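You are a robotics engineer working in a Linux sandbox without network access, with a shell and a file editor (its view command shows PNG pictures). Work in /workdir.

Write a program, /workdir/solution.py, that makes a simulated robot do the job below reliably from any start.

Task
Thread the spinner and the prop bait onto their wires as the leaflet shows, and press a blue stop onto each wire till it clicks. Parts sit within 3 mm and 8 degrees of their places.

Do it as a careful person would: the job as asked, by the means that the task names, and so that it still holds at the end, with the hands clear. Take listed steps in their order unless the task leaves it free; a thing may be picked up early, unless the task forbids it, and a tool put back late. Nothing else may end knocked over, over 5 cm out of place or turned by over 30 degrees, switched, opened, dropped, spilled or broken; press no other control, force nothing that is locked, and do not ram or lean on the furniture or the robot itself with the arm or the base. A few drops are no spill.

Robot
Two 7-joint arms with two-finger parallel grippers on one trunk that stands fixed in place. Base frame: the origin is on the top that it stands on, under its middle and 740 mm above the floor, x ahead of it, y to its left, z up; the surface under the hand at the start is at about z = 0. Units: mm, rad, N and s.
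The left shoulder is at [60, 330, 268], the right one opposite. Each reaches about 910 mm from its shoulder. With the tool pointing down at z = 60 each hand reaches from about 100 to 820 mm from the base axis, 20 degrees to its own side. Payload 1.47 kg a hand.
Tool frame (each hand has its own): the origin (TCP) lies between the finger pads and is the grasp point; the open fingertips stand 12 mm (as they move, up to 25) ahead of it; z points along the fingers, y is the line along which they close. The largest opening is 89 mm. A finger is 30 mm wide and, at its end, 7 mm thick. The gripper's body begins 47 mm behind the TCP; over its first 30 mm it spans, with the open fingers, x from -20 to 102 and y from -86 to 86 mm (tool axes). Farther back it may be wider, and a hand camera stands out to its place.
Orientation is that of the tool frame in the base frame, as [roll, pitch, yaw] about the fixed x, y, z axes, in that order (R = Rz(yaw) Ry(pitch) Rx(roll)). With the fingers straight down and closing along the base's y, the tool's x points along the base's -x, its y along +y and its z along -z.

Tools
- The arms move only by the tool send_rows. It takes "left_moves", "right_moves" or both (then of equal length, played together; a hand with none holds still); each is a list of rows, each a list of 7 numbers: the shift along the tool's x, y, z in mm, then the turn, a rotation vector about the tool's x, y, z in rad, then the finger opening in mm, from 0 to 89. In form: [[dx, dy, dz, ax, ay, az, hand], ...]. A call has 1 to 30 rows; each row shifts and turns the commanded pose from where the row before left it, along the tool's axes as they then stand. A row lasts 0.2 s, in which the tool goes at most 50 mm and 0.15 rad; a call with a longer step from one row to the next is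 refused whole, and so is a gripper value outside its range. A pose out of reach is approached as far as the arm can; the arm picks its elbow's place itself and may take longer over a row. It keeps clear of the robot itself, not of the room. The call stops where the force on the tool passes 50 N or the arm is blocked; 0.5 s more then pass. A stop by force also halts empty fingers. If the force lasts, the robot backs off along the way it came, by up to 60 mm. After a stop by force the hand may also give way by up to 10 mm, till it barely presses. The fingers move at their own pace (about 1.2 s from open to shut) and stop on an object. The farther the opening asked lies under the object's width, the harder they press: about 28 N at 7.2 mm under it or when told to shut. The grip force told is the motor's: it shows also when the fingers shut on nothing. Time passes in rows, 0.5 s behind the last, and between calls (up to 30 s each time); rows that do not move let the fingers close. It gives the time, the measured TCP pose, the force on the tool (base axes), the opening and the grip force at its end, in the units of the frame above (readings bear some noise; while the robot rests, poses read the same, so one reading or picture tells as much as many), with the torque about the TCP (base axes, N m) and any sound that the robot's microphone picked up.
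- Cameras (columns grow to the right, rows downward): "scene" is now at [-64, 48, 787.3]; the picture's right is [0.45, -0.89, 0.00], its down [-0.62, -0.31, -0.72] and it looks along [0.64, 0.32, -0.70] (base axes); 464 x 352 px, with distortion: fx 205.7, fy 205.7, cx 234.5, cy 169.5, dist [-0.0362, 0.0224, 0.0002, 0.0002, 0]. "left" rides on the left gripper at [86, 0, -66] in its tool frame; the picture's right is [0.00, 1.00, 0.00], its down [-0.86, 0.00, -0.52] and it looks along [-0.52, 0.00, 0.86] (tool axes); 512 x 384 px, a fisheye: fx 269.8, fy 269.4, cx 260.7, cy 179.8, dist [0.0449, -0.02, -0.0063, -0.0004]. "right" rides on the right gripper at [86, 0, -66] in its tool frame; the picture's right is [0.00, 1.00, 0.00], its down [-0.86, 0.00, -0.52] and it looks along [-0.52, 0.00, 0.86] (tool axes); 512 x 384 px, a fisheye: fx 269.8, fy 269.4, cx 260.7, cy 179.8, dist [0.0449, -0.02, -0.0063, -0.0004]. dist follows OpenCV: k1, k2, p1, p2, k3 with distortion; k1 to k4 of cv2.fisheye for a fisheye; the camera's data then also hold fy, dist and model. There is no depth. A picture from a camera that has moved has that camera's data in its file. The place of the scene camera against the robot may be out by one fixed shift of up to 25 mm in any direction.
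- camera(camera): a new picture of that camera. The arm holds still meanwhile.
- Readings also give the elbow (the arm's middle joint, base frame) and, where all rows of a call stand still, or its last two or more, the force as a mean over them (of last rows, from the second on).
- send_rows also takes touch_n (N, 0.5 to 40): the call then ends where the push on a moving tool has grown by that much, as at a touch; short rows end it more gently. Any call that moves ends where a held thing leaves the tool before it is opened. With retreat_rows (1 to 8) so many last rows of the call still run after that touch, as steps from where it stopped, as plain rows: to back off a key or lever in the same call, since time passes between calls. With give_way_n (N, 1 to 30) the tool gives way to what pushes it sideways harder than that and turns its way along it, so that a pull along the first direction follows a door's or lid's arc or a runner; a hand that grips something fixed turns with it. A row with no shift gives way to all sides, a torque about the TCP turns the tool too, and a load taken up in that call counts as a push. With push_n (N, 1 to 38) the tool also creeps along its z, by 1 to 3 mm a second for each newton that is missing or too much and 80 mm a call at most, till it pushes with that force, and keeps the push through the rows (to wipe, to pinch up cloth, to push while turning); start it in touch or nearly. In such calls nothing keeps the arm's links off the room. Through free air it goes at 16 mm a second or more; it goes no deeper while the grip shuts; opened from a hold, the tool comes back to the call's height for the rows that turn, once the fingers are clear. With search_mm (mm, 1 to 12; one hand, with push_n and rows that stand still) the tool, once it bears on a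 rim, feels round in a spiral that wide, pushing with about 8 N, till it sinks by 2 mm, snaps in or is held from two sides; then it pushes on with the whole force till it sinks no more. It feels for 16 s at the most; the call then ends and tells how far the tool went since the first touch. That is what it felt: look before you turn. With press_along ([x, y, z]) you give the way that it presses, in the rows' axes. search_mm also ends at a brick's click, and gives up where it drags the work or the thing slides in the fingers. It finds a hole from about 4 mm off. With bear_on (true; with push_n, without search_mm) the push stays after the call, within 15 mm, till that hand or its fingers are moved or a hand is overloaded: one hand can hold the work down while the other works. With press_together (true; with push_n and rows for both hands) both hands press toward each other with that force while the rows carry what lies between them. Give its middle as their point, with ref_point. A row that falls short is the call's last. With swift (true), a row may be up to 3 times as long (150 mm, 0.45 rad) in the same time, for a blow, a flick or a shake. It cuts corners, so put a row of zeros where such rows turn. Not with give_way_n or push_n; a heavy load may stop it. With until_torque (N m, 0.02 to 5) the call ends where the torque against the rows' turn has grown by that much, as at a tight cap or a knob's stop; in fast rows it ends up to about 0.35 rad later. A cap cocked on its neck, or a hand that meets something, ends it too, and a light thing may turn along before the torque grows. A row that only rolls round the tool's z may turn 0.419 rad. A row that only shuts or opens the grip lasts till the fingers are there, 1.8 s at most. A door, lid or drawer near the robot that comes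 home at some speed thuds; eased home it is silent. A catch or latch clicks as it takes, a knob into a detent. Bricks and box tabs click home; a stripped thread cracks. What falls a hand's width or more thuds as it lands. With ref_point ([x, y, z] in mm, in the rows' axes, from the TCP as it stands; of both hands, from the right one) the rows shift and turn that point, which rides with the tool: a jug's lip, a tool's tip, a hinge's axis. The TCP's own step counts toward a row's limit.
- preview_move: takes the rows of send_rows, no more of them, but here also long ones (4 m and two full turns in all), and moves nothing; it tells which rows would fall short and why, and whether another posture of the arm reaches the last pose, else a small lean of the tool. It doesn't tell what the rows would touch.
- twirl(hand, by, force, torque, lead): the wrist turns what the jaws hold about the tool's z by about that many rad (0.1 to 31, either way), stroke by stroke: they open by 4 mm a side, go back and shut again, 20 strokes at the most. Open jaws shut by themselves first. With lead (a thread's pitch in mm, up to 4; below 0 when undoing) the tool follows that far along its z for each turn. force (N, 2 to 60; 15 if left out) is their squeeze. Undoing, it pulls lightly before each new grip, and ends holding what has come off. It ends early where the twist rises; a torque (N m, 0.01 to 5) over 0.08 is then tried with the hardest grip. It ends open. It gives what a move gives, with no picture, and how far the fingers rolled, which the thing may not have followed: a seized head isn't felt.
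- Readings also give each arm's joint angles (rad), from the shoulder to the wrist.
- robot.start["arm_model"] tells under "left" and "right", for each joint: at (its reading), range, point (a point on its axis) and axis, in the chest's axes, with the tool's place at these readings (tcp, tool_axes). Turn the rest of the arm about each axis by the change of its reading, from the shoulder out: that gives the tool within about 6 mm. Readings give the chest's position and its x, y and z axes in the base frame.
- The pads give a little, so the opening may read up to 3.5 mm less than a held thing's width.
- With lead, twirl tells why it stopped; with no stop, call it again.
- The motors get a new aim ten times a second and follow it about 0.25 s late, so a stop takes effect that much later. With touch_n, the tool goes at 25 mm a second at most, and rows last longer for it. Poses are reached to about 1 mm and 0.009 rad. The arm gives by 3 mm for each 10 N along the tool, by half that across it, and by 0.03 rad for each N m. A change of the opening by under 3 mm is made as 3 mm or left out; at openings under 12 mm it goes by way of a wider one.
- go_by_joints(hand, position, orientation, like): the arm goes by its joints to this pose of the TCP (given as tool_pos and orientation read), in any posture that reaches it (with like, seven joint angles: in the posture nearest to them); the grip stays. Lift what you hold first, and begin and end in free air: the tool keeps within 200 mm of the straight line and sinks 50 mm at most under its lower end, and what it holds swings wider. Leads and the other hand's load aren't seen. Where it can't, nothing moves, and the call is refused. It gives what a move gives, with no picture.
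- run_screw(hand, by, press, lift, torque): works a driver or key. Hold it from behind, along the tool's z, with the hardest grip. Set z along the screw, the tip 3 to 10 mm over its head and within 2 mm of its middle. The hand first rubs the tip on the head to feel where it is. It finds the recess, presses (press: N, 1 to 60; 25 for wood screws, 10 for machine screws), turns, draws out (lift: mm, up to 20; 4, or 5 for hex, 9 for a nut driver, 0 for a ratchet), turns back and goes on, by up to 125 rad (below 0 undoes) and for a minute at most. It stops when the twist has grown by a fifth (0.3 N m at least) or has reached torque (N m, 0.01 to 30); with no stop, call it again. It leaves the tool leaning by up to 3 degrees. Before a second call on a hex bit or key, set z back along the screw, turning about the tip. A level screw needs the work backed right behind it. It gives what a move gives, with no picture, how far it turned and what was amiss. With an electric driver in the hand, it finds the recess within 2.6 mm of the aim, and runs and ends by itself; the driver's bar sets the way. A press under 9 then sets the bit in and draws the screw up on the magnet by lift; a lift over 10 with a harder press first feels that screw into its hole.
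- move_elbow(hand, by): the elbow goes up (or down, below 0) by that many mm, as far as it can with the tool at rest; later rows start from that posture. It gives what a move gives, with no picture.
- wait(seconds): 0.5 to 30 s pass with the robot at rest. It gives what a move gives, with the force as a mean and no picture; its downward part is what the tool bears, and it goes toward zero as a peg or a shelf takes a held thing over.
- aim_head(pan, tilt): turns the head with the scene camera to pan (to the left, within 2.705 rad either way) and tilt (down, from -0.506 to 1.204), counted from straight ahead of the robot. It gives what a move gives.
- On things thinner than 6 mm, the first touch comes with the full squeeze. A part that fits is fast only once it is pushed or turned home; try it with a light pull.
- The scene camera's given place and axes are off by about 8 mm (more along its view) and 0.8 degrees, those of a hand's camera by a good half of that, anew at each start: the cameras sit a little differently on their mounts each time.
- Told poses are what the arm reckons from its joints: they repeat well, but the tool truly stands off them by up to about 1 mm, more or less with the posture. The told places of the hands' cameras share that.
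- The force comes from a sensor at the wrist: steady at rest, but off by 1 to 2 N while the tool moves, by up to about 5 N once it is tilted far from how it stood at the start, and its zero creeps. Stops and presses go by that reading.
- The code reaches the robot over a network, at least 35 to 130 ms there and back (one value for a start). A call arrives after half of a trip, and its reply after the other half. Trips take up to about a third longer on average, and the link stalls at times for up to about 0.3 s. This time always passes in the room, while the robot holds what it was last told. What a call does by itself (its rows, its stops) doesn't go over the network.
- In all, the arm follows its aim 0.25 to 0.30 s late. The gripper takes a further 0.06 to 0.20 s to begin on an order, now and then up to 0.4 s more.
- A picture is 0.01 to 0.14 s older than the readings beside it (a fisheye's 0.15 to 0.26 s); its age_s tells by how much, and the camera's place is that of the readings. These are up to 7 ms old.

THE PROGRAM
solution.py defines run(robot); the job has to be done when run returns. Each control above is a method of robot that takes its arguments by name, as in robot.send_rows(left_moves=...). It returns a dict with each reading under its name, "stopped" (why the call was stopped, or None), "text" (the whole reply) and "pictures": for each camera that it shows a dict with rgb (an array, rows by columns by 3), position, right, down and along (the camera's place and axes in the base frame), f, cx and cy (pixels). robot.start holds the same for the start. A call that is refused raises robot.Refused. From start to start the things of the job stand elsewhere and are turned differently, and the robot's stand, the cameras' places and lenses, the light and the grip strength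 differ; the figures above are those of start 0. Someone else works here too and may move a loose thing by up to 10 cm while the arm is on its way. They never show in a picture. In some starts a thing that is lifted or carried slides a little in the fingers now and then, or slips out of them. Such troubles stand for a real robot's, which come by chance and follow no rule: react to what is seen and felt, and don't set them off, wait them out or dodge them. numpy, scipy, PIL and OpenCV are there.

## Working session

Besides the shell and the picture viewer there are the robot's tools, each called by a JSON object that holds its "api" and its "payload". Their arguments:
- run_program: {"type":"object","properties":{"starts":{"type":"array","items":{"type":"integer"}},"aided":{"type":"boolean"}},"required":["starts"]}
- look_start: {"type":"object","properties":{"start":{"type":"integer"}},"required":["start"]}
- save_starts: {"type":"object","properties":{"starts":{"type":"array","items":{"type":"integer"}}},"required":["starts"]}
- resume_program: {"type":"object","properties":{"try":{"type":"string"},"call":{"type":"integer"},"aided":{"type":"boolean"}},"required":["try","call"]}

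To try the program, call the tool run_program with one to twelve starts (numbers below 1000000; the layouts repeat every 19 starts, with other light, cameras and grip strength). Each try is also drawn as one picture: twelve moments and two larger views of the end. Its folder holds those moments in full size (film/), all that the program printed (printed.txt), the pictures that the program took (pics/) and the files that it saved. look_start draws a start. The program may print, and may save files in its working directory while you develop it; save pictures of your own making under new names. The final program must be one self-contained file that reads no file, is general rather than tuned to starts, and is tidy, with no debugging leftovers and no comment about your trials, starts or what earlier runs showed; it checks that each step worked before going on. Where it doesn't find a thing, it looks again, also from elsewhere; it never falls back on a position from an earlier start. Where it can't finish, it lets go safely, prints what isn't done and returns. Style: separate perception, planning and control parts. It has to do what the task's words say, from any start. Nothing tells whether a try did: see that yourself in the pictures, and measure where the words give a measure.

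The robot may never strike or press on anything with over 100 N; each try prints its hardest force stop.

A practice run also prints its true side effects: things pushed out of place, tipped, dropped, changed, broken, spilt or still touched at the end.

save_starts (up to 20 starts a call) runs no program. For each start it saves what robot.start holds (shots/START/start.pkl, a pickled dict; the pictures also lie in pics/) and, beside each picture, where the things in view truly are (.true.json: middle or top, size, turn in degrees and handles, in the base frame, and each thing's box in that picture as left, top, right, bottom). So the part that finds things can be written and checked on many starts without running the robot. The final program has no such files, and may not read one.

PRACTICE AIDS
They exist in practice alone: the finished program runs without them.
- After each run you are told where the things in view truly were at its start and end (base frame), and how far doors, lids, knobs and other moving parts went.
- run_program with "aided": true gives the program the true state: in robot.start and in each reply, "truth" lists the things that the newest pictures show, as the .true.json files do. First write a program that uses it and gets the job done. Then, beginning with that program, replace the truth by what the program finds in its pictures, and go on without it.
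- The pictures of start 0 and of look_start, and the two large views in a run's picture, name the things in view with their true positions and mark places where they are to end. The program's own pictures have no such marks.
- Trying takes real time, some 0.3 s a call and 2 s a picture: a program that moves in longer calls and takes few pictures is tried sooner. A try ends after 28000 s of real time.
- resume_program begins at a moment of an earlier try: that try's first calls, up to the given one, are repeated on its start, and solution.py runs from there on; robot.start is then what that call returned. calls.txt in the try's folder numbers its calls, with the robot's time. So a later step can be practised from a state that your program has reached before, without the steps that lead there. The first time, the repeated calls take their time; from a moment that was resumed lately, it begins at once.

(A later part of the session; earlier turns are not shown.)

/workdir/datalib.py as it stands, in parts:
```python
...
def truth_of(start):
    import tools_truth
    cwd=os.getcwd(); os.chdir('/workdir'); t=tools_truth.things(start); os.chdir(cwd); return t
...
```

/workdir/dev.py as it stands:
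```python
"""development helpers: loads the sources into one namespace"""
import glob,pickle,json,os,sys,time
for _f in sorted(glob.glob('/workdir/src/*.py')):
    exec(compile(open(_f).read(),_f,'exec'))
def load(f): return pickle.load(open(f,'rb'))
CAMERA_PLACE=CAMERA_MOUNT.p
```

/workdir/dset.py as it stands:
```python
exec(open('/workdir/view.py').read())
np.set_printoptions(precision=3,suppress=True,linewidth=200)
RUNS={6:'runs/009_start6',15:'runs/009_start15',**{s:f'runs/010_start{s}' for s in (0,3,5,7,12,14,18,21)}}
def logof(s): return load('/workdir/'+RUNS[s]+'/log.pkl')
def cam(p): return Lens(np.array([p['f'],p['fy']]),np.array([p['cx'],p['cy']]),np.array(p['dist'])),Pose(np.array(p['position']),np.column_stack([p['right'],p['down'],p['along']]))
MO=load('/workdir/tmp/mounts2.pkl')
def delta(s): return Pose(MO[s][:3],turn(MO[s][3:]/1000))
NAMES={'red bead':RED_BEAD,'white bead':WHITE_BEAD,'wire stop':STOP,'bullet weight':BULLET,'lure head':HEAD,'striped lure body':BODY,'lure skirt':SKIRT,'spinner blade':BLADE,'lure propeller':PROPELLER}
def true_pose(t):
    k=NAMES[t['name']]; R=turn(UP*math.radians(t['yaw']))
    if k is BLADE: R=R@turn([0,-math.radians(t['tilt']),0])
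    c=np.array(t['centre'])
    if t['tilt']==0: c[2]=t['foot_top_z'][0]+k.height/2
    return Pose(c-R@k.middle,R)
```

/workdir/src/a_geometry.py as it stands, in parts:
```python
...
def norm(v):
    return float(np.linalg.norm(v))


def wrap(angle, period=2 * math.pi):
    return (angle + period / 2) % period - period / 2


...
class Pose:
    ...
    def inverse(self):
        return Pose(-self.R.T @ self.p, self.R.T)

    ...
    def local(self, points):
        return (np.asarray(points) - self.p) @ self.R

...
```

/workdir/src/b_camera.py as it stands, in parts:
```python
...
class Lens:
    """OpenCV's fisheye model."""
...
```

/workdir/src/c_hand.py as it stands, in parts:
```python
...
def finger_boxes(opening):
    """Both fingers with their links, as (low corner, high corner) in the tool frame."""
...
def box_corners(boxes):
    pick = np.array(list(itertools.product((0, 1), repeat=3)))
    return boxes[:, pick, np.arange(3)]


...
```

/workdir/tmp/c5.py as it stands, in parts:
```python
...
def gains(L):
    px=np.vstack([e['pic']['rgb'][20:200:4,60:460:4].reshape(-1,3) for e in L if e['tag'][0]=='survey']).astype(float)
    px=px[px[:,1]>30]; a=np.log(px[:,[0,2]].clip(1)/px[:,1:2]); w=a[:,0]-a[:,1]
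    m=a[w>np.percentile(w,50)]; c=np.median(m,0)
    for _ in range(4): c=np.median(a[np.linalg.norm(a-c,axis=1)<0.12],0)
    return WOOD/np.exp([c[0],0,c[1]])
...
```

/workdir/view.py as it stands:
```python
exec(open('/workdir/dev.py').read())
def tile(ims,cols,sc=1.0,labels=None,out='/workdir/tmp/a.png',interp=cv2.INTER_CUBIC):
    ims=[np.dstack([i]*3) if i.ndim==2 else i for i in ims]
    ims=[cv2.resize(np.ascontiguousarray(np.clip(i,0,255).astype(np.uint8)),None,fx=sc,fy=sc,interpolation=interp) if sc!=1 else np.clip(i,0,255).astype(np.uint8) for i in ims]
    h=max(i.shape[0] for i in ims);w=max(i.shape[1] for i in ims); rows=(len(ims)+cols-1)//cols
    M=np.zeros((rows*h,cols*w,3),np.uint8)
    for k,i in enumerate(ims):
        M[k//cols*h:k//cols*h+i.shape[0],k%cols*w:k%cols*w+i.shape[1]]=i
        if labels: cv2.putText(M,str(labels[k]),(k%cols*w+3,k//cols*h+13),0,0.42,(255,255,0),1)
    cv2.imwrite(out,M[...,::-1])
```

```bash
cd /workdir && cat datalib.py && cat runs/015_start9/solution.py && cat tmp/cal2.py tmp/c5.py
```

```text
exec(open('/workdir/dev.py').read()); sys.path.insert(0,'/workdir')
np.set_printoptions(precision=2,suppress=True,linewidth=200)
def truth_of(start):
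    import tools_truth
    cwd=os.getcwd(); os.chdir('/workdir'); t=tools_truth.things(start); os.chdir(cwd); return t
def truth_cloud(th):
    pts=[]
    for t in th:
        c=np.array(t['centre'])
        if t['name']=='wire holder':
            for s in (-50,50): pts+= [c*[1,1,0]+heading(math.radians(t['yaw']))*s+UP*z for z in range(0,181,4)]
        elif t['name']=='blue t-shirt': pts+=[c*[1,1,0]+[a,b,100] for a in range(-90,91,20) for b in range(-80,81,20)]
        elif 'board' not in t['name'] and t['name']!='leaflet':
            pts+=[c*[1,1,0]+[a,b,t['foot_top_z'][1]] for a in (-10,0,10) for b in (-10,0,10)]
    U,V=heading(math.pi/4),heading(3*math.pi/4)
    pts+=[U*u+V*(-325-z*0.52)+UP*z for u in range(420,920,15) for z in range(0,270,15)]
    pts+=[U*u+V*v+UP*65 for u in range(1020,1100,15) for v in range(-320,0,15)]
    return np.array(pts,float)
def seeds(K,p):
    az=azimuth_of(p-K.shoulder); out=[]
    for sw in (-1.0,-0.5,0,0.5,1.0):
        for q5,q6,q7 in ((0,0.5,0),(0,-0.6,0),(1.5,0.8,-1.5),(-1.5,0.8,1.5),(0,0.8,2.5),(0,0.8,-2.5),(1.5,0.8,1.5),(-1.5,0.8,-1.5)):
            out.append([-az+sw,0.3,-sw,2.0,q5,q6,q7])
    return np.array(out)
class Rig:
    def __init__(s,robot):
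        s.r=robot; s.last=robot.start; d=robot.start
        s.K=Kinematics(d['arm_model']['left'],Pose(np.array(d['chest position']),np.array(d['chest axes']).T))
        s.aim={h:s.pose(h) for h in ('left','right')}; s.op={'left':89.,'right':89.}; s.log=[]
    def pose(s,h='left'): return Pose(np.array(s.last[h+'_tool_pos']),Rotation.from_euler('xyz',s.last[h+'_orientation']).as_matrix())
    @property
    def q(s): return np.array(s.last['left_joint angles'])
    @property
    def F(s): return np.array(s.last['left_force'])
    def line(s,goal,h='left',step=40,op=None,still=0,**kw):
        if op is not None: s.op[h]=float(op)
        a=s.aim[h]; d,an=a.gap(goal); n=int(max(1,math.ceil(d/step),math.ceil(an/0.13)))
        rows=[];prev=a
        for i in range(1,n+1):
            c=a.toward(goal,i/n); rel=prev.inverse()@c; rows.append([float(x) for x in [*rel.p,*rotvec_of(rel.R),s.op[h]]]); prev=c
        rows+=[[0,0,0,0,0,0,s.op[h]]]*still
        for i in range(0,len(rows),30):
            s.last=s.r.send_rows(**{h+'_moves':rows[i:i+30]},**kw)
            if s.last['stopped']: break
        s.aim[h]=goal
        if s.last['stopped'] or s.pose(h).gap(goal)[0]>2.5:
            s.aim[h]=Pose(s.pose(h).p,goal.R if s.pose(h).gap(goal)[1]<0.015 else s.pose(h).R)
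        return s.last['stopped']
    def by(s,d,**kw): return s.line(s.aim['left'].shifted(np.array(d,float)),**kw)
    def grip(s,op): return s.by([0,0,0],op=op)
    def posture(s,goal,space=None,also=()):
        q,ok=s.K.solve(goal.p,goal.R,np.vstack([s.q,seeds(s.K,goal.p)]),rounds=50,margin=0.25)
        q=q[ok]
        if not len(q): return None,1e9
        pts=s.K.chain(q)[0]
        cost=0.3*np.abs(q-s.q).sum(1)+(560-pts[:,3,2])/100+20*np.maximum(0,0.2-s.K.dexterity(q))+3*np.maximum(0,q[:,3]-2.7)
        for g in also:
            q2,ok=s.K.solve(g.p,g.R,q,margin=0.1); cost+=1e3*~ok+np.abs(q2-q).sum(1)*0.5+20*np.maximum(0,0.2-s.K.dexterity(q2))
            if space: cost+=1e3*(space.arm_room(q2)<12)
        if space: cost+=1e3*(space.arm_room(q)<12)
        i=np.argmin(cost); return q[i],cost[i]
    def jump(s,goal,q):
        try: s.last=s.r.go_by_joints(hand='left',position=[float(x) for x in goal.p],orientation=[float(x) for x in Rotation.from_matrix(goal.R).as_euler('xyz')],like=[float(x) for x in q])
        except s.r.Refused as e:
            print('refused',e); return False
        s.aim['left']=goal
        if np.abs(q-s.q).max()>0.3 or s.last['stopped']: print('jump',goal.p,'want',q,'got',s.q,s.last['stopped'],s.last['time'])
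        return True
    def shot(s,tag,c='left'):
        r=s.r.camera(camera=c); e=dict(tag=tag,pic=r['pictures'][c],truth=r.get('truth'),reading={k:v for k,v in s.last.items() if k not in('pictures','truth')})
        s.log.append(e); return e
    def save(s): pickle.dump(s.log,open('log.pkl','wb'))
exec(open('/workdir/datalib.py').read())
def find(tr,name,near):
    c=[t for t in tr if t['name']==name]
    return min(c,key=lambda t:norm(np.array(t['centre'])-near)) if c else None
def brief(t): return None if t is None else (t['centre'],t.get('tilt'),t.get('yaw'),t.get('foot_top_z'))
ORDER=[('lure propeller',50),('lure skirt',-50),('white bead',50),('bullet weight',-50),('striped lure body',50),('red bead',-50),('red bead',50),('spinner blade',-50),('lure head',50),('white bead',-50),('lure propeller',50),('wire stop',-50),('wire stop',50)]
GZ={'spinner blade':6,'lure propeller':6,'striped lure body':30,'lure skirt':36,'bullet weight':10,'lure head':11,'white bead':7,'red bead':7,'wire stop':7}
HH={'spinner blade':12,'lure propeller':12,'striped lure body':48,'lure skirt':42,'bullet weight':27,'lure head':25,'white bead':14,'red bead':14,'wire stop':14}
def run(robot):
    r=Rig(robot); K=r.K
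    th=truth_of(9)
    r.line(Pose(np.array([330,-200,350.]),r.pose('right').R),'right')
    r.line(r.pose().shifted(UP*(330-r.pose().p[2])))
    h=[t for t in th if t['name']=='wire holder'][0]
    W={s:np.array(h['centre'])*[1,1,0]+heading(math.radians(h['yaw']))*s+UP*(176 if s>0 else 162) for s in (-50,50)}
    seat={50:40,-50:40}
    for name,ws in ORDER:
        gz=GZ[name]
        t=[t for t in th if t['name']==name][0]; th.remove(t)
        sp=Space(K,truth_cloud(th))
        done=False
        for attempt in range(4):
            c=np.array(t['centre']); lean=math.radians(46); G=np.array([-11.5,0,20.5]); yaw=math.radians(t['yaw']); tilt=0
            p=c*[1,1,0]+UP*(t['foot_top_z'][0]+gz); rad=azimuth_of(c-K.shoulder); azs=[rad+d for d in (0,.4,-.4,.8,-.8,1.2,-1.2,1.6,-1.6)]
            if gz>=10: G=np.array([-9,0,18.5])
            if name=='spinner blade': p=c-heading(yaw)*15.5+UP*2; azs=[yaw+math.pi]; lean=math.radians(25); G=np.array([-11.5,0,19.5]); tilt=math.radians(23)
            if name=='lure propeller': azs=[yaw+math.pi,yaw]
            op=t['size'][1]+14 if tilt==0 else 32
            for az in azs:
                R=tool_axes(az,lean); g=Pose(p-R@G,R); hi=Pose(g.p*[1,1,0]+UP*300,R)
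                if min(sp.hand_room(g.shifted(UP*z),op) for z in (0,30,80,140))<3: continue
                q,cost=r.posture(hi,sp,(g,))
                if cost<900: break
            else: print('no plan',name); break
            if attempt==0: r.jump(hi,q)
            r.line(g.shifted(UP*35),op=op); e=r.shot(('pre',name)); t2=find(e['truth'],name,c)
            if norm(np.array(t2['centre'])-c)>2: t.update(t2); print('moved',brief(t2)); continue
            r.line(g.shifted(UP*8)); st=r.line(g,step=2,touch_n=4); r.grip(0); w0=r.last['left_opening']
            r.line(g.shifted(UP*30),step=10); e=r.shot(('held',name)); t2=find(e['truth'],name,c+UP*30)
            print(name,'stop' if st else '',w0,r.last['left_opening'],brief(t2))
            if abs(r.last['left_opening']-w0)<1 and w0>5: done=True; break
        if not done: continue
        r.line(hi); w=W[ws]
        for az in (0,0.4,-0.4,0.8,-0.8):
            R=tool_axes(az+(0.25 if ws>0 else -0.25),lean+tilt); a=Pose(w+UP*(gz+5)-R@G,R); s0=Pose(a.p*[1,1,0]+UP*300,R)
            depth=min(85,w[2]+5-seat[ws]-5)
            low=a.shifted(-UP*depth)
            other=Space(K,np.array([W[-ws]-UP*z for z in range(0,140,3)]))
            if min(other.hand_room(a.toward(low,f),op) for f in (0,.3,.6,1))<5: continue
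            q,cost=r.posture(s0,sp,(a,low))
            if cost<900: break
        r.jump(s0,q); r.line(a.shifted(UP*10)-0 if False else a.shifted(UP*10)); e=r.shot(('over',name)); t2=find(e['truth'],name,w); print('   over',brief(t2),r.last['left_opening'],r.pose().local(np.array(t2['centre'])))
        ok=False
        for d in [(0,0),(1.5,0),(-1.5,0),(0,1.5),(0,-1.5)]:
            b=a.shifted(np.array([*d,0])); r.line(b); F0=r.F
            if name=='wire stop':
                for k in range(3):
                    st=r.line(r.aim['left'].shifted(-UP*12),step=0.7,touch_n=6,give_way_n=1); r.aim['left']=r.pose()
                    print('   stop in',r.pose().apply(G)-w-UP*gz,r.F-F0,r.last.get('sound'),[k for k in r.last if 'sound' in k or 'hear' in k])
                for f in (10,15,20,25,30):
                    st=r.line(r.aim['left'].shifted(-UP*14),step=0.7,touch_n=f); 
                    print('   press',f,r.pose().apply(G)-w-UP*gz,r.F-F0,[l for l in r.last['text'].split('\n') if 'sound' in l or 'click' in l])
                    if 'click' in r.last['text']: print(list(r.last.keys())); break
                e=r.shot(('pressed',name)); print(brief(find(e['truth'],name,w)))
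                ok=True; break
            for k in range(3):
                z=r.aim['left'].p[2]
                st=r.line(Pose(r.aim['left'].p*[1,1,0]+UP*(a.p[2]-17),r.aim['left'].R),step=1,touch_n=6,give_way_n=1); r.aim['left']=r.pose()
                print('   in',d,r.pose().apply(G)-w-UP*gz,r.F-F0,'stop' if st else '')
                if not st: ok=True; break
                if k and z-r.pose().p[2]<0.5: break
            if ok: break
            r.by([0,0,6])
        if name!='wire stop':
            st=r.line(Pose(r.aim['left'].p*[1,1,0]+UP*low.p[2],r.aim['left'].R),step=4,touch_n=6,give_way_n=1); r.aim['left']=r.pose()
            print('   low',r.pose().apply(G)-w-UP*gz,r.F-F0,rotvec_of(r.pose().R@R.T)*57.3,'stop' if st else '')
            e=r.shot(('low',name)); print('   ',brief(find(e['truth'],name,r.pose().apply(G))))
        r.grip(op); r.line(a.shifted(UP*25)); e=r.shot(('after',name)); t2=find(e['truth'],name,w*[1,1,0]+UP*(seat[ws]+HH[name]/2)); print('   seated',brief(t2),brief(find(e['truth'],'wire holder',w)))
        seat[ws]=t2['foot_top_z'][1]
        r.line(s0)
    r.grip(89)
    n=heading(math.radians(h['yaw']+90)); 
    for ws in (-50,50):
        for z in (165,120,75):
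            R=tool_axes(math.radians(h['yaw']-90+180)+math.pi,math.radians(0)); R=tool_axes(math.radians(h['yaw']+90),math.radians(-25))
            g=Pose(W[ws]*[1,1,0]+n*175+UP*(z+20)-R@CAMERA_PLACE,R)
            if z==165: q,_=r.posture(g.shifted(UP*130)); r.jump(g.shifted(UP*130),q)
            r.line(g,touch_n=3) ; r.shot(('stack',ws,z))
        r.by([0,0,220])
    r.save()
exec(open('/workdir/dset.py').read())
MO=load('/workdir/tmp/mounts.pkl')
def mount0():
    c,s=math.cos(0.544),math.sin(0.544)
    return Pose(np.array([86.7,0,-66.65]),np.array([[0,1,0],[-c,0,-s],[-s,0,c]]).T)
print(rotvec_of(mount0().R))
def edges(op,m):
    a,b,c,d,xe,e,f=m; y=op/2; t=tip_reach(op)
    E=[((10,y,t-a),(-11,y,t-a),8),((-15+b,y,t-4),(-15+b,y,t-30),8),((15,y+6,t-c),(15,y+3,t-c),3),((15,y+d,t-9),(15,y+d,t-2),4)]
    if op<60: E+=[((xe,y+10.5,t-e),(xe,y+9,t-e),2),((xe,y+f,t-27),(xe,y+f,t-20),4)]
    P=[];T=[];I=[]
    for s in (1,-1):
        for i,(p,q,n) in enumerate(E):
            p,q=np.array(p)*[1,s,1],np.array(q)*[1,s,1]
            P+=list(np.linspace(p,q,n)); T+=[unit(q-p)*s]*n; I+=[i]*n
    return np.array(P),np.array(T),np.array(I)
def proj(l,C,P,T):
    u=l.project(C.local(P)); t=unit(l.project(C.local(P+T*.1))-u); return u,np.stack([-t[:,1],t[:,0]],1)
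def measure(g,u,n,reach):
    s=np.arange(-reach-1,reach+1.01,.25); xy=(u[:,None]+s[None,:,None]*n[:,None]).astype(np.float32)
    pr=cv2.remap(g,xy[...,0],xy[...,1],cv2.INTER_CUBIC); d=ndimage.gaussian_filter1d(pr,2,axis=1,order=1)[:,4:-4]
    k=np.clip(d.argmax(1),1,d.shape[1]-2); i=np.arange(len(k)); a,b,c=d[i,k-1],d[i,k],d[i,k+1]
    return s[4:-4][k]+.25*np.clip((a-c)/(2*(a-2*b+c)-1e-9),-1,1),b*4
m=np.array([1.7,0,2.3,7,13,17,11.5]); X={s:MO[s][0].copy() for s in RUNS}; D={s:logof(s)[:3] for s in RUNS}
for it,reach in enumerate((4,2.5,2)):
    obs=[]
    for s in RUNS:
        for e in D[s]:
            l,_=cam(e['pic']); op=e['reading']['left_opening']; P,T,I=edges(op,m); C=mount0()@Pose(X[s][:3],turn(X[s][3:]/1000)); u,n=proj(l,C,P,T)
            g=e['pic']['rgb'].astype(np.float32).mean(2); off,w=measure(g,u,n,reach); obs.append((s,op,u+n*off[:,None],n,w>8,I))
    def res(x,prior=True):
        mm=x[:7]; XX=dict(zip(RUNS,x[7:].reshape(-1,6))); r=[]
        for s,op,q,n,ok,I in obs:
            P,T,_=edges(op,mm); C=mount0()@Pose(XX[s][:3],turn(XX[s][3:]/1000)); r.append(((l.project(C.local(P))-q)*n).sum(1)[ok]/0.3)
        return np.concatenate(r+[(XX[s]-MO[s][0])/[.4,.4,.5,1.2,1.2,.8] for s in RUNS]+[(mm-[1,1,0,7.5,13,17,12.])/[3,3,3,3,.3,3,3]])
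    f=least_squares(res,np.concatenate([m]+[X[s] for s in RUNS]),loss='soft_l1'); m=f.x[:7]; X=dict(zip(RUNS,f.x[7:].reshape(-1,6)))
    print(m,np.median(np.abs(f.fun))*.3)
for s in RUNS:
    def r1(x):
        C=mount0()@Pose(x[:3],turn(x[3:]/1000))
        return np.concatenate([((l.project(C.local(edges(op,m)[0]))-q)*n).sum(1)[ok]/0.3 for s2,op,q,n,ok,I in obs if s2==s]+[x/[4,4,7,8,8,8]])
    f=least_squares(r1,X[s],loss='soft_l1'); print(s,'joint-BA',np.round(X[s]-MO[s][0],1),'fingers-joint',np.round(f.x-X[s],1))
R=[[],[],[],[],[],[]]
for op0 in (89,55,25):
  R=[[] for _ in range(6)]
  for s,op,q,n,ok,I in obs:
    if abs(op-op0)>2: continue
    C=mount0()@Pose(X[s][:3],turn(X[s][3:]/1000)); r=((l.project(C.local(edges(op,m)[0]))-q)*n).sum(1)
    for i in range(6): R[i]+=list(r[ok&(I==i)])
  print(op0,[ (round(float(np.median(r)),2),round(float(np.median(np.abs(r-np.median(r)))),2)) for r in R if r])
pickle.dump(X,open('/workdir/tmp/mounts2.pkl','wb'))
exec(open('/workdir/dset.py').read())
WOOD=np.array([1.24,1.0,0.73])
def gains(L):
    px=np.vstack([e['pic']['rgb'][20:200:4,60:460:4].reshape(-1,3) for e in L if e['tag'][0]=='survey']).astype(float)
    px=px[px[:,1]>30]; a=np.log(px[:,[0,2]].clip(1)/px[:,1:2]); w=a[:,0]-a[:,1]
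    m=a[w>np.percentile(w,50)]; c=np.median(m,0)
    for _ in range(4): c=np.median(a[np.linalg.norm(a-c,axis=1)<0.12],0)
    return WOOD/np.exp([c[0],0,c[1]])
def chroma(im): s=im.sum(-1)+12; return np.stack([(im[...,0]-im[...,1])/s,(im[...,1]-im[...,2])/s],-1)
cl={}
for s in RUNS:
    L=logof(s); g=gains(L); print(s,g)
    for e in L:
      if e['tag'][0] in('near','top'):
        t=min([t for t in e['truth'] if t['name']==e['tag'][1]],key=lambda t:norm(np.array(t['centre'])-e['tag'][2]))
        k=NAMES[t['name']]
        if 45<t['tilt']<170: continue
        T=true_pose(t); l,P=cam(e['pic']); P=P@delta(s); m=np.zeros((384,512),np.uint8)
        for pc in k.pieces: cv2.fillConvexPoly(m,cv2.convexHull(np.round(l.project(P.local(T.apply(pc)))).astype(np.int32)),1)
        if k.dark_piece is not None: cv2.fillConvexPoly(m,cv2.convexHull(np.round(l.project(P.local(T.apply(k.dark_piece)))).astype(np.int32)),0)
        d=cv2.distanceTransform(m,cv2.DIST_L2,3); d2=cv2.distanceTransform(1-m,cv2.DIST_L2,3); im=cv2.GaussianBlur(e['pic']['rgb'].astype(np.float32),(0,0),.6)*g; c=chroma(im)
        cl.setdefault(k.name,[]).append(c[d>3]); 
        if e['tag'][0]=='near' and k is not SKIRT: cl.setdefault('wood',[]).append(c[(d2>4)&(d2<12)])
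ims=[];lab=[]
for n,v in cl.items():
    v=np.vstack(v); print(n,np.percentile(v,[5,50,95],axis=0).T.ravel())
    H=np.histogram2d(v[:,1],v[:,0],bins=(300,400),range=((-.35,.55),(-.35,.85)))[0][::-1]; H=np.log1p(H); im=np.dstack([H/H.max()*255]*3).astype(np.uint8).copy()
    for x in np.arange(-.3,.85,.1):
        for y in np.arange(-.3,.55,.1): im[int((.55-y)/.003),int((x+.35)/.003)]=(255,60,60)
    cv2.circle(im,(int(.35/.003),int(.55/.003)),3,(0,255,0)); cv2.circle(im,(int((.35+.079)/.003),int((.55-.088)/.003)),3,(0,255,255))
    ims.append(im); lab.append(n)
tile(ims,4,1,lab)
```

```bash
cd /workdir && cat > tmp/w1.py <<'EOF'
exec(open('/workdir/dset.py').read())
L=logof(3)
print([e['tag'] if e['tag'][0] in('cal','survey','wire') else e['tag'][:2] for e in L])
S=[e for e in L if e['tag'][0]=='survey']
tile([e['pic']['rgb'] for e in S],3,1.0,[str(e['tag']) for e in S])
print(L[5]['pic'].keys())
print(L[5]['truth'][:3])
EOF
python tmp/w1.py; cat runs/010_start3/solution.py
```

```text
[('cal', 89), ('cal', 55), ('cal', 25), ('survey',), ('survey',), ('survey',), ('survey',), ('survey',), ('survey',), ('survey',), ('survey',), ('wire', -50), ('wire', -50), ('wire', -50), ('wire', 50), ('wire', 50), ('wire', 50), ('near', 'lure skirt'), ('top', 'lure skirt'), ('near', 'red bead'), ('top', 'red bead'), ('near', 'spinner blade'), ('top', 'spinner blade'), ('near', 'white bead'), ('top', 'white bead'), ('near', 'lure propeller'), ('top', 'lure propeller'), ('near', 'white bead'), ('top', 'white bead'), ('near', 'striped lure body'), ('top', 'striped lure body'), ('near', 'red bead'), ('top', 'red bead'), ('near', 'lure head'), ('top', 'lure head'), ('near', 'lure propeller'), ('top', 'lure propeller'), ('near', 'wire stop'), ('top', 'wire stop'), ('near', 'wire stop'), ('top',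 'wire stop')]
dict_keys(['position', 'right', 'down', 'along', 'f', 'cx', 'cy', 'fy', 'dist', 'model', 'age_s', 'rgb'])
[{'name': 'wire holder', 'centre': [568.0, 380.0, 88.0], 'size': [180.0, 80.0, 176.0], 'yaw': 171.0, 'tilt': 0, 'foot_top_z': [0.0, 176.0]}, {'name': 'lure skirt', 'centre': [694.0, 271.0, 21.0], 'size': [26.0, 23.0, 42.0], 'yaw': -8.0, 'tilt': 0, 'foot_top_z': [0.0, 42.0]}, {'name': 'bullet weight', 'centre': [892.0, 425.0, 14.0], 'size': [16.0, 14.0, 27.0], 'yaw': 169.0, 'tilt': 0, 'foot_top_z': [0.0, 27.0]}]
exec(open('/workdir/datalib.py').read())
def which(robot):
    for s in range(19):
        a=[t for t in truth_of(s) if t['name']=='wire holder'][0]
        b=[t for t in robot.start['truth'] if t['name']=='wire holder']
        if b and norm(np.array(a['centre'])-b[0]['centre'])<3 and abs(a['yaw']-b[0]['yaw'])<2: return s
def run(robot):
    t0=time.time()
    r=Rig(robot); K=r.K
    r.line(Pose(np.array([330,-200,350.]),r.pose('right').R),'right')
    r.line(r.pose().shifted(UP*(330-r.pose().p[2])))
    th={}
    def note(e):
        for t in e['truth']: th[(t['name'],tuple(t['centre']))]=t
    first=True
    for x,y,az in [(560,520,20),(720,600,25),(830,480,15),(720,360,5),(570,330,0),(560,170,-15),(420,170,-45),(400,360,-45)]:
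        R=tool_axes(math.radians(az),CAMERA_PITCH); g=Pose(np.array([x,y,340.])-R@CAMERA_PLACE,R)
        if first:
            q,c=r.posture(g); r.jump(g.shifted(UP*40),q); r.line(g)
            for op in (89,55,25):
                r.grip(op); note(r.shot(('cal',op)))
            r.grip(0); first=False
        else:
            q,c=r.posture(g); r.jump(g,q)
        note(r.shot(('survey',)))
    print('survey done',time.time()-t0)
    th=list(th.values()); sp=Space(K,truth_cloud(th))
    h=[t for t in th if t['name']=='wire holder'][0]
    for s in (-50,50):
        w=np.array(h['centre'])*[1,1,0]+heading(math.radians(h['yaw']))*s+UP*176
        R=tool_axes(0,math.radians(46)); g=Pose(w+UP*150-R@CAMERA_PLACE,R)
        q,c=r.posture(g); r.jump(g.shifted(UP*45),q)
        r.grip(14)
        for d in [(-45,35,0),(-45,-35,0),(0,0,0)]:
            r.line(g.shifted(np.array(d)-UP*8)); r.shot(('wire',s))
        r.line(g.shifted(UP*45))
    r.grip(36)
    for t in th:
        if not any(k in t['name'] for k in ('bead','stop','head','skirt','body','weight','blade','propeller')): continue
        c=np.array(t['centre']); best=(1e9,)
        rad=azimuth_of(c-K.shoulder)
        for da in (0,0.4,-0.4,0.8,-0.8,1.3,-1.3,1.9,-1.9,2.5,-2.5):
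            R=tool_axes(rad+da,math.radians(46)); top=c*[1,1,0]+UP*t['foot_top_z'][1]
            g=Pose(top+UP*155-R@CAMERA_PLACE,R); g2=g.shifted(UP*15-heading(rad+da)*45+R[:,1]*0); hi=Pose(g.p*[1,1,0]+UP*260,R)
            if min(sp.hand_room(x,36) for x in (g,g2,g.toward(hi,0.3),g.toward(hi,0.6)))<8: continue
            q,cost=r.posture(hi,sp,(g,g2))
            if cost+abs(da)<best[0]: best=(cost+abs(da),q,g,g2,hi)
            if best[0]<3+abs(da): break
        if best[0]>900: print('no look',t['name'],c); continue
        _,q,g,g2,hi=best
        if not r.jump(hi,q): continue
        r.line(g2); r.shot(('near',t['name'],t['centre']))
        r.line(g); r.shot(('top',t['name'],t['centre']))
        r.line(hi)
    r.save(); print('done',time.time()-t0)
```

View /workdir/tmp/a.png

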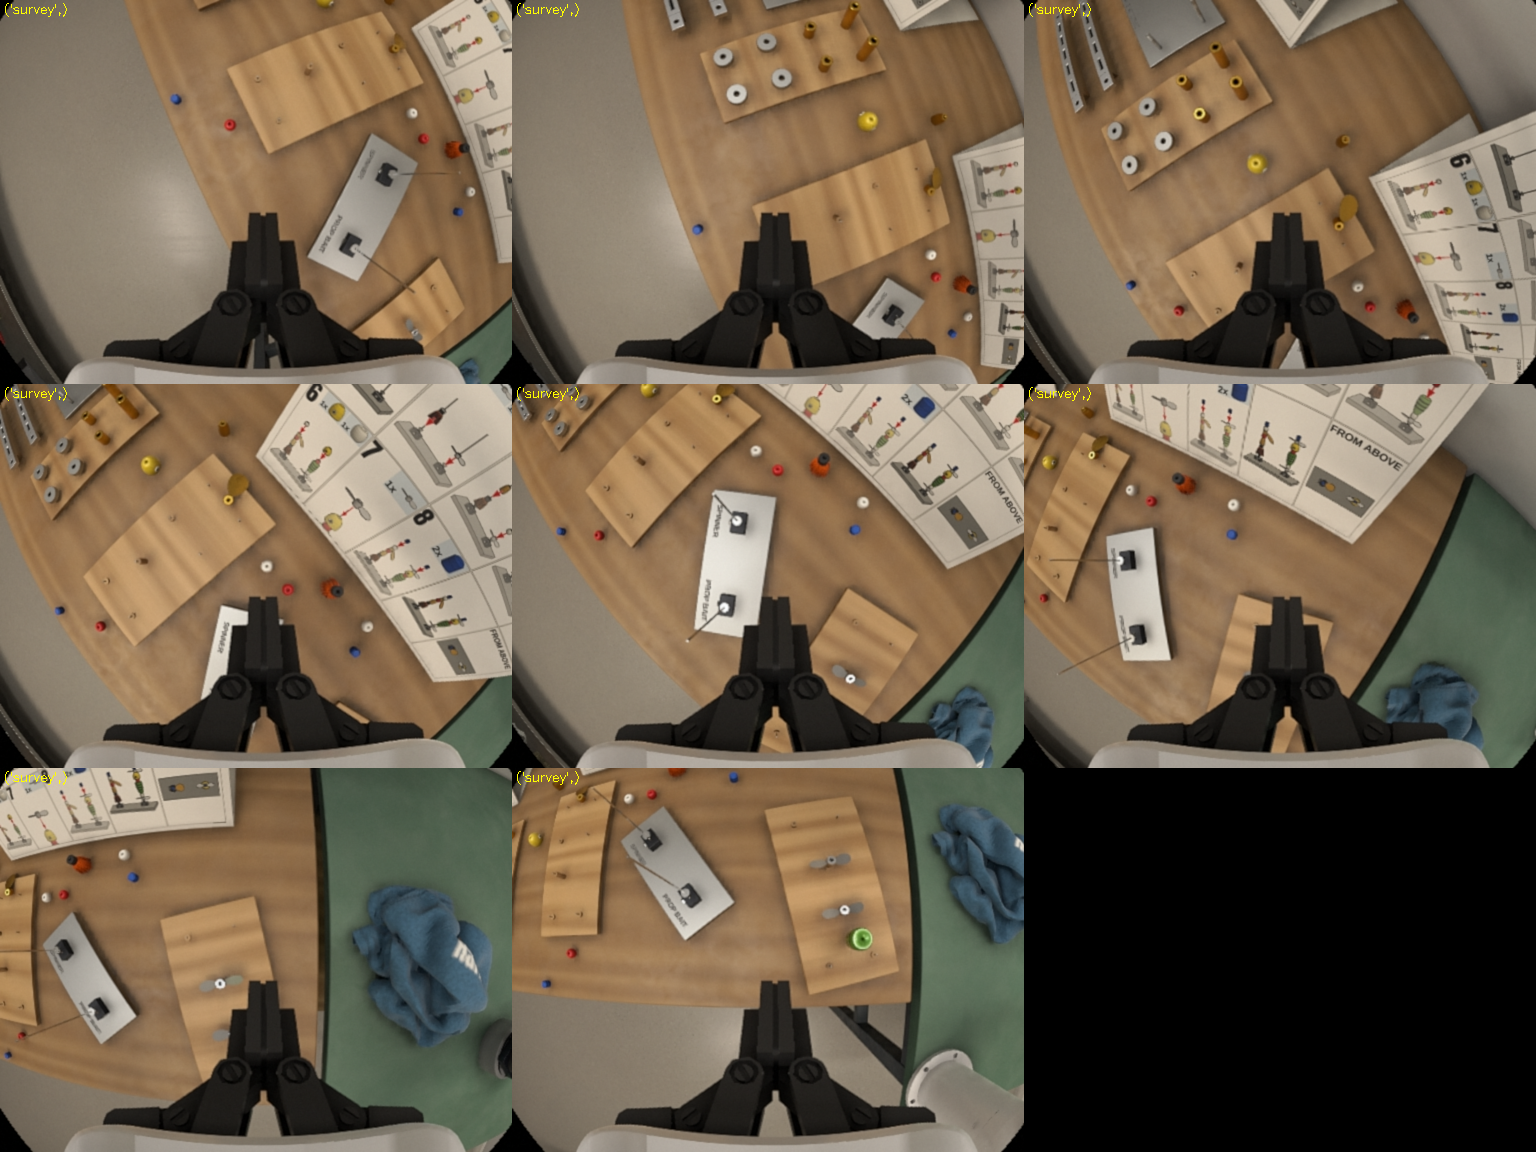

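```bash
cd /workdir && cat > tmp/w2.py <<'EOF'
exec(open('/workdir/dset.py').read())
L=load('/workdir/runs/015_start9/log.pkl')
S=[e for e in L if e['tag'][0] in('held','over')]
print([e['tag'] for e in S])
tile([e['pic']['rgb'][60:300,130:390] for e in S][:24],6,1.0,[str(e['tag'][0])+' '+e['tag'][1] for e in S])
EOF
python tmp/w2.py
```

```text
[('held', 'lure propeller'), ('over', 'lure propeller'), ('held', 'lure skirt'), ('over', 'lure skirt'), ('held', 'white bead'), ('over', 'white bead'), ('held', 'bullet weight'), ('over', 'bullet weight'), ('held', 'striped lure body'), ('over', 'striped lure body'), ('held', 'red bead'), ('held', 'red bead'), ('held', 'red bead'), ('held', 'red bead'), ('held', 'red bead'), ('over', 'red bead'), ('held', 'spinner blade'), ('over', 'spinner blade'), ('held', 'lure head'), ('over', 'lure head'), ('held', 'white bead'), ('over', 'white bead'), ('held', 'lure propeller'), ('over', 'lure propeller'), ('held', 'wire stop'), ('over', 'wire stop'), ('held', 'wire stop'), ('held', 'wire stop'), ('held', 'wire stop'), ('held', 'wire stop')]
```

View /workdir/tmp/a.png

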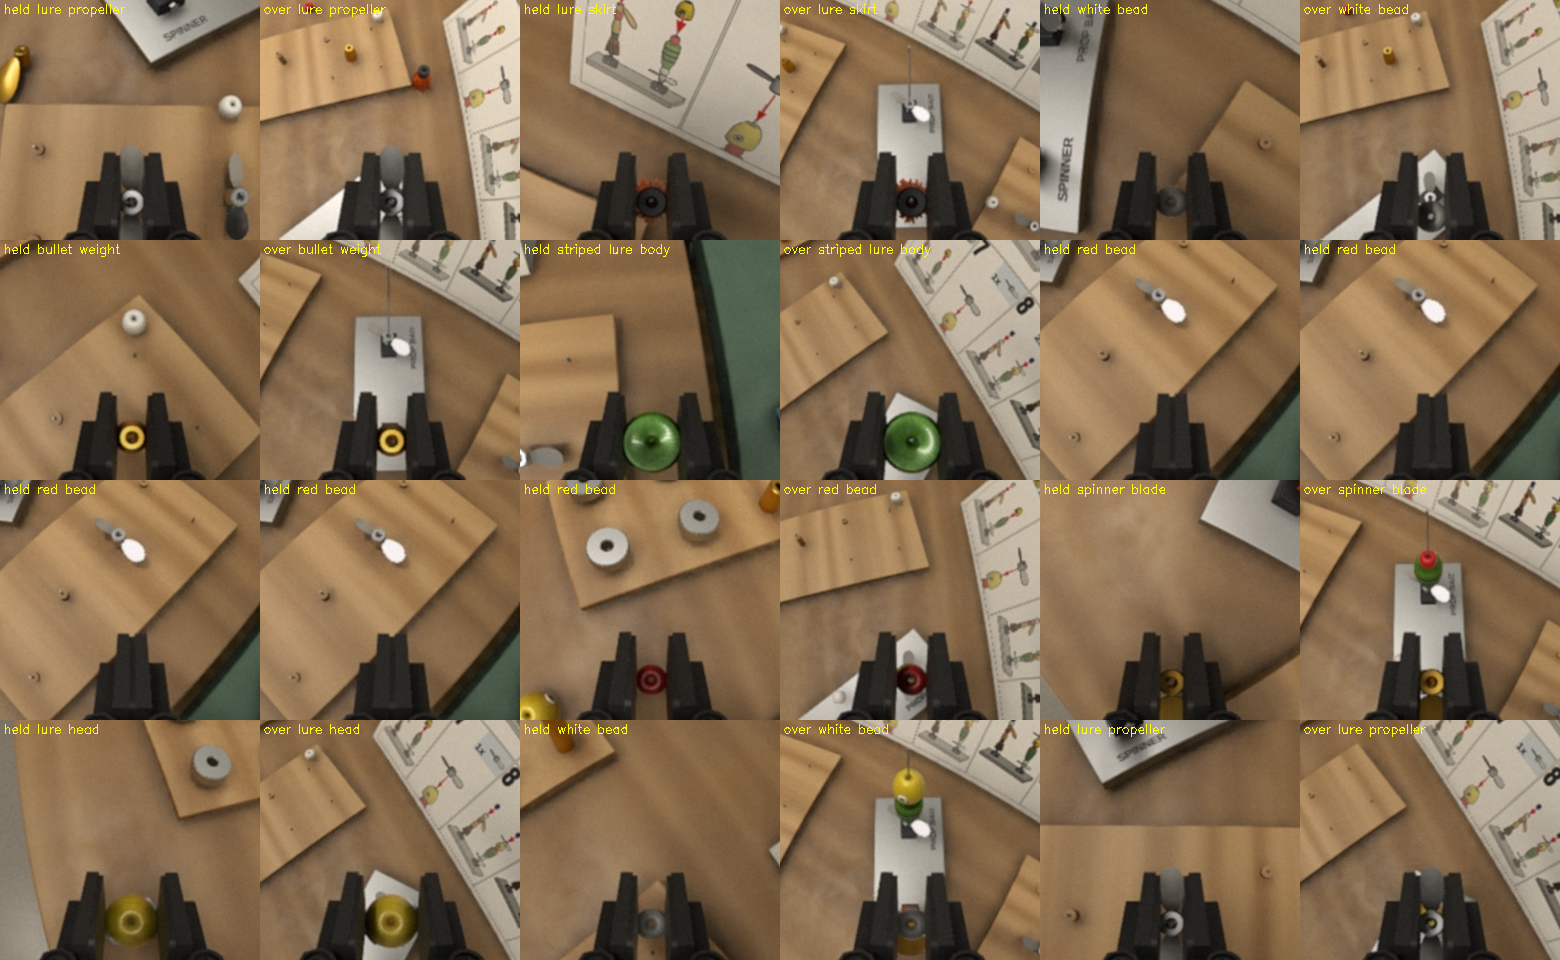

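```bash
cd /workdir && cat runs/016_start9/printed.txt | head -30; cat solution.py; python - <<'EOF'
exec(open('/workdir/datalib.py').read())
for s in (3,6):
    print([(t['name'],t['centre'],t['size'],t['yaw']) for t in truth_of(s) if not any(k in t['name'] for k in ('bead','stop','head','skirt','body','weight','blade','propeller'))])
EOF
```

```text
['stopped', 'text', 'time', 'left_tool_pos', 'left_orientation', 'left_force', 'left_moment', 'left_opening', 'left_grip_force', 'left_joint angles', 'left_elbow', 'right_tool_pos', 'right_orientation', 'right_force', 'right_moment', 'right_opening', 'right_grip_force', 'right_joint angles', 'right_elbow', "left joints allow a turn about the tool's z of", 'chest position', 'chest axes', 'head pan, tilt', 'truth', 'pictures', 'arm_model']
over [-0.38  0.53  3.12] [-0.8 -0.4 -2.2] 12.1 {} []
in [-0.15  0.55 -7.01] [-1.  -0.3 -1.1] 12.1 {'stopped in row 18 (left hand)': "the force on the tool changed by as much as was asked; the commanded pose now lies on the row's line, as far along as the tool got"} ["stopped in row 18 (left hand): the force on the tool changed by as much as was asked; the commanded pose now lies on the row's line, as far along as the tool got"]
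([537.0, 337.0, 163.0], 2, -69.0, [156.0, 170.0])
press0 [ 0.1   0.45 -6.99] [-0.9 -0.4  0.5] 12.1 {} []
press1 [ 0.1   0.45 -7.09] [-2.4 -0.3  2.9] 12.1 {} []
press2 [ 0.1   0.35 -7.19] [-3.5 -0.2  5.3] 12.1 {} []
([537.0, 336.0, 163.0], 2, -69.0, [155.0, 170.0])
press3 [ 0.24  0.33 -7.28] [-4.5 -0.2  7.8] 12.1 {} []
press4 [ 0.24  0.21 -7.38] [-5.7  0.   9.9] 12.1 {} []
press5 [ 0.47  0.07 -7.46] [-6.7  0.2 12. ] 12.1 {} []
([537.0, 336.0, 162.0], 0, -70.0, [155.0, 169.0])
press6 [ 0.67  0.07 -7.56] [-6.7  0.2 11.9] 12.1 {} []
press7 [ 0.82  0.06 -7.75] [-8.   0.3 14.2] 12.1 {} []
press8 [ 0.82 -0.24 -8.85] [-7.2 -0.7 13.5] 12.1 {'heard': 'snap'} ['heard: snap']
([537.0, 336.0, 162.0], 2, -70.0, [154.0, 169.0])
press9 [ 1.23 -0.1  -9.55] [-8.9  0.2 15.6] 11.7 {} []
pull [ 1.2  -0.16 -9.59] [-0.4 -0.7 -4.4] 12.1 {} []
([537.0, 336.0, 162.0], 2, -71.0, [154.0, 169.0])
([537.0, 336.0, 162.0], 0, -71.0, [155.0, 169.0])
exec(open('/workdir/datalib.py').read())
def find(tr,name,near):
    c=[t for t in tr if t['name']==name]
    return min(c,key=lambda t:norm(np.array(t['centre'])-near)) if c else None
def brief(t): return None if t is None else (t['centre'],t.get('tilt'),t.get('yaw'),t.get('foot_top_z'))
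def run(robot):
    print(list(robot.start.keys()))
    if 'arm_model' not in robot.start: robot.start['arm_model']=load('/workdir/shots/9/start.pkl')['arm_model']
    r=Rig(robot); r.op['left']=0.; G=np.array([-11.5,0,20.5]); w=np.array([537.3,336.2,162]); R=r.pose().R
    keys=set(robot.start)
    def rep(tag):
        extra=[l for l in r.last['text'].split('\n') if not l.startswith(('left','right','chest','head','time'))]
        print(tag,r.pose().apply(G)-w-UP*7,r.F,r.last['left_opening'],{k:r.last[k] for k in r.last if k not in keys and 'mean' not in k},[x[:200] for x in extra])
    r.line(Pose(w+UP*10-R@G,R)); rep('over')
    r.line(r.aim['left'].shifted(-UP*12),step=0.7,touch_n=3,give_way_n=1); r.aim['left']=r.pose(); rep('in')
    e=r.shot(('x',)); print(brief(find(e['truth'],'wire stop',w)))
    for i in range(10):
        r.by([0,0,-1.0],still=2); rep('press%d'%i)
        if i%3==2: e=r.shot(('x',)); print(brief(find(e['truth'],'wire stop',w)))
    r.aim['left']=r.pose()
    r.by([0,0,8],step=0.5,touch_n=4); rep('pull')
    e=r.shot(('x',)); print(brief(find(e['truth'],'wire stop',w)))
    r.grip(30); r.by([0,0,40]); e=r.shot(('x',)); print(brief(find(e['truth'],'wire stop',w)))Traceback (most recent call last):
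  File "<stdin>", line 3, in <module>
KeyError: 'size'
```

```bash
cd /workdir && cat > src/e_view.py <<'EOF'


# ======================================================================================
# Perception
# ======================================================================================

WOOD = np.array([1.24, 1.0, 0.73])
WOOD_CHROMA = np.array([0.075, 0.082])
# For each colour: its hue about the wood's chroma, the hue's tolerance, and how far from the wood it lies.
COLOURS = {"red": (-0.27, 0.28, 0.24), "orange": (0.27, 0.28, 0.17), "brass": (1.40, 0.95, 0.085),
           "yellow": (1.62, 0.40, 0.14), "green": (2.50, 0.45, 0.16), "blue": (-2.05, 0.45, 0.26),
           "plain": (-2.32, 0.60, 0.075)}


def ramp(x, zero, one):
    return np.clip((x - zero) / (one - zero), 0, 1)


def sample(image, pixels):
    """Bilinear samples at (..., 2) pixels; zero outside the picture."""
    flat = np.asarray(pixels, np.float32).reshape(-1, 2)
    grid = np.resize(flat, (len(flat) // 512 + 1, 512, 2))
    values = cv2.remap(image, grid, None, cv2.INTER_LINEAR)
    return values.reshape((-1,) + image.shape[2:])[:len(flat)].reshape(np.shape(pixels)[:-1] + image.shape[2:])


def disc(diameter):
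    size = int(diameter) // 2 * 2 + 1
    return cv2.getStructuringElement(cv2.MORPH_ELLIPSE, (size, size))


def told_pose(picture):
    axes = np.column_stack([picture["right"], picture["down"], picture["along"]])
    return Pose(np.array(picture["position"], float), Rotation.from_matrix(axes).as_matrix())


@dataclass
class Eye:
    """The hand's camera: its told and its true seat in the tool frame, and the gains that undo its colour cast."""
    told_mount: Pose
    mount: Pose
    gains: np.ndarray = field(default_factory=lambda: np.ones(3))

    def balance(self, views):
        """Sets the gains so that the bench, which fills the warmer half of the pictures, takes the colour WOOD."""
        pixels = np.vstack([view.raw[20:200:4, 60:-60:4].reshape(-1, 3) for view in views]).astype(float)
        pixels = pixels[pixels[:, 1] > 30]
        cast = np.log(pixels[:, [0, 2]].clip(1) / pixels[:, 1:2])
        warmth = cast[:, 0] - cast[:, 1]
        mode = np.median(cast[warmth > np.median(warmth)], 0)
        for _ in range(4):
            mode = np.median(cast[np.linalg.norm(cast - mode, axis=1) < 0.12], 0)
        self.gains = WOOD / np.exp([mode[0], 0, mode[1]])


class View:
    """One picture of the hand's camera, with the maps that are worked out from it."""

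    def __init__(self, picture, opening, eye):
        self.raw = np.asarray(picture["rgb"])
        self.lens = Lens(np.array([picture["f"], picture["fy"]]), np.array([picture["cx"], picture["cy"]]),
                         np.array(picture["dist"]))
        self.tool = told_pose(picture) @ eye.told_mount.inverse()
        self.opening = opening
        self.eye = eye
        self._members = {}

    @property
    def camera(self):
        return self.tool @ self.eye.mount

    def project(self, points):
        return self.lens.project(self.camera.local(points))

    def rays(self, pixels):
        return self.lens.rays(pixels) @ self.camera.R.T

    def on_level(self, pixels, z):
        """Where the rays of these pixels meet the level z."""
        rays, origin = self.rays(pixels), self.camera.p
        return origin + rays * ((z - origin[2]) / np.minimum(rays[..., 2], -0.05))[..., None]

    def scale(self, point):
        """Pixels to a mm at this point."""
        return float(self.lens.focal[0] / norm(point - self.camera.p))

    def sees(self, points):
        return sample(self.clear, self.project(points)) > 0.9

    def draw(self, mask, points, value):
        """Fills the convex outline of points given in the camera's frame."""
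        pixels = np.clip(self.lens.project(points), -2000, 2000)
        cv2.fillConvexPoly(mask, cv2.convexHull(np.round(pixels * 8).astype(np.int32)), value, shift=3)

    @cached_property
    def clear(self):
        """1 where the picture shows the room, 0 on the hand and in the lens's dark corners."""
        mask = np.ones(self.raw.shape[:2], np.float32)
        for corners in box_corners(np.concatenate([finger_boxes(self.opening), PALM_BOXES[:1]])):
            self.draw(mask, self.eye.mount.local(corners), 0)
        rows, columns = np.indices(mask.shape)
        mask[np.hypot(columns - self.lens.centre[0], rows - self.lens.centre[1]) > 1.04 * self.lens.focal[0]] = 0
        return cv2.erode(mask, disc(3), borderValue=0)

    @cached_property
    def rgb(self):
        return cv2.GaussianBlur(self.raw.astype(np.float32), (0, 0), 0.6) * self.eye.gains.astype(np.float32)

    @cached_property
    def grey(self):
        return self.rgb.mean(2)

    @cached_property
    def warmth(self):
        """Red less blue: high on wood, nil on grey things however bright."""
        return self.rgb[..., 0] - self.rgb[..., 2]

    @cached_property
    def chroma(self):
        return -np.diff(self.rgb, axis=2) / (self.rgb.sum(2, keepdims=True) + 12)

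    @cached_property
    def glint(self):
        """How far a pixel outshines its surroundings."""
        return ramp(self.grey / (cv2.medianBlur(self.grey.clip(0, 255).astype(np.uint8), 61) + 8.0), 1.3, 1.6)

    def member(self, colour):
        """For each pixel, the share that has this colour."""
        if colour not in self._members:
            hue, tolerance, full = COLOURS[colour]
            offset = self.chroma - WOOD_CHROMA
            size = np.linalg.norm(offset, axis=2)
            off_hue = np.abs(wrap(np.arctan2(offset[..., 1], offset[..., 0]) - hue))
            share = ramp(size, 0.25 * full, full) * ramp(off_hue, 1.25 * tolerance, 0.75 * tolerance)
            if colour == "plain":
                share *= ramp(size, 0.2, 0.15)
            if colour == "blue":
                share *= ramp(size, 0.12, 0.16)
            if colour == "brass":
                share = np.maximum(share, self.glint * cv2.dilate(share.astype(np.float32), disc(9)))
            self._members[colour] = share.astype(np.float32)
        return self._members[colour]
EOF
cat >> dset.py <<'EOF'

def views_of(s,true_mount=True,L=None):
    L=L or logof(s); eye=Eye(CAMERA_MOUNT,CAMERA_MOUNT@delta(s) if true_mount and s in MO else CAMERA_MOUNT); V=[]
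    for e in L:
        v=View(e['pic'],e['reading']['left_opening'],eye); v.tag=e['tag']; v.truth=e['truth']; V.append(v)
    eye.balance([v for v in V if v.tag[0]=='survey'] or V)
    return V
def crop(im,c,r):
    return cv2.getRectSubPix(im.astype(np.float32),(2*r,2*r),(float(c[0]),float(c[1])))
EOF
cat > tmp/m1.py <<'EOF'
exec(open('/workdir/dset.py').read())
ims=[];lab=[]
want=sys.argv[1].split(',')
for s in RUNS:
    for v in views_of(s):
        if v.tag[0] in('near','top') and any(w in v.tag[1] for w in want):
            k=NAMES[v.tag[1]]; c=v.project(np.array(v.tag[2],float)); r=48 if k.radius>15 else 24
            a=crop(v.rgb,c,r); m=crop(v.member(k.colour),c,r)*255; cl=crop(v.clear,c,r)
            im=np.hstack([a,np.dstack([m,m,np.maximum(m,(1-cl)*120)])]); ims.append(cv2.resize(im,(192,96),interpolation=cv2.INTER_CUBIC)); lab.append(s)
tile(ims[:96],8,1,lab)
EOF
python tmp/m1.py weight,blade,skirt,propeller
```

```text
(no output)
```

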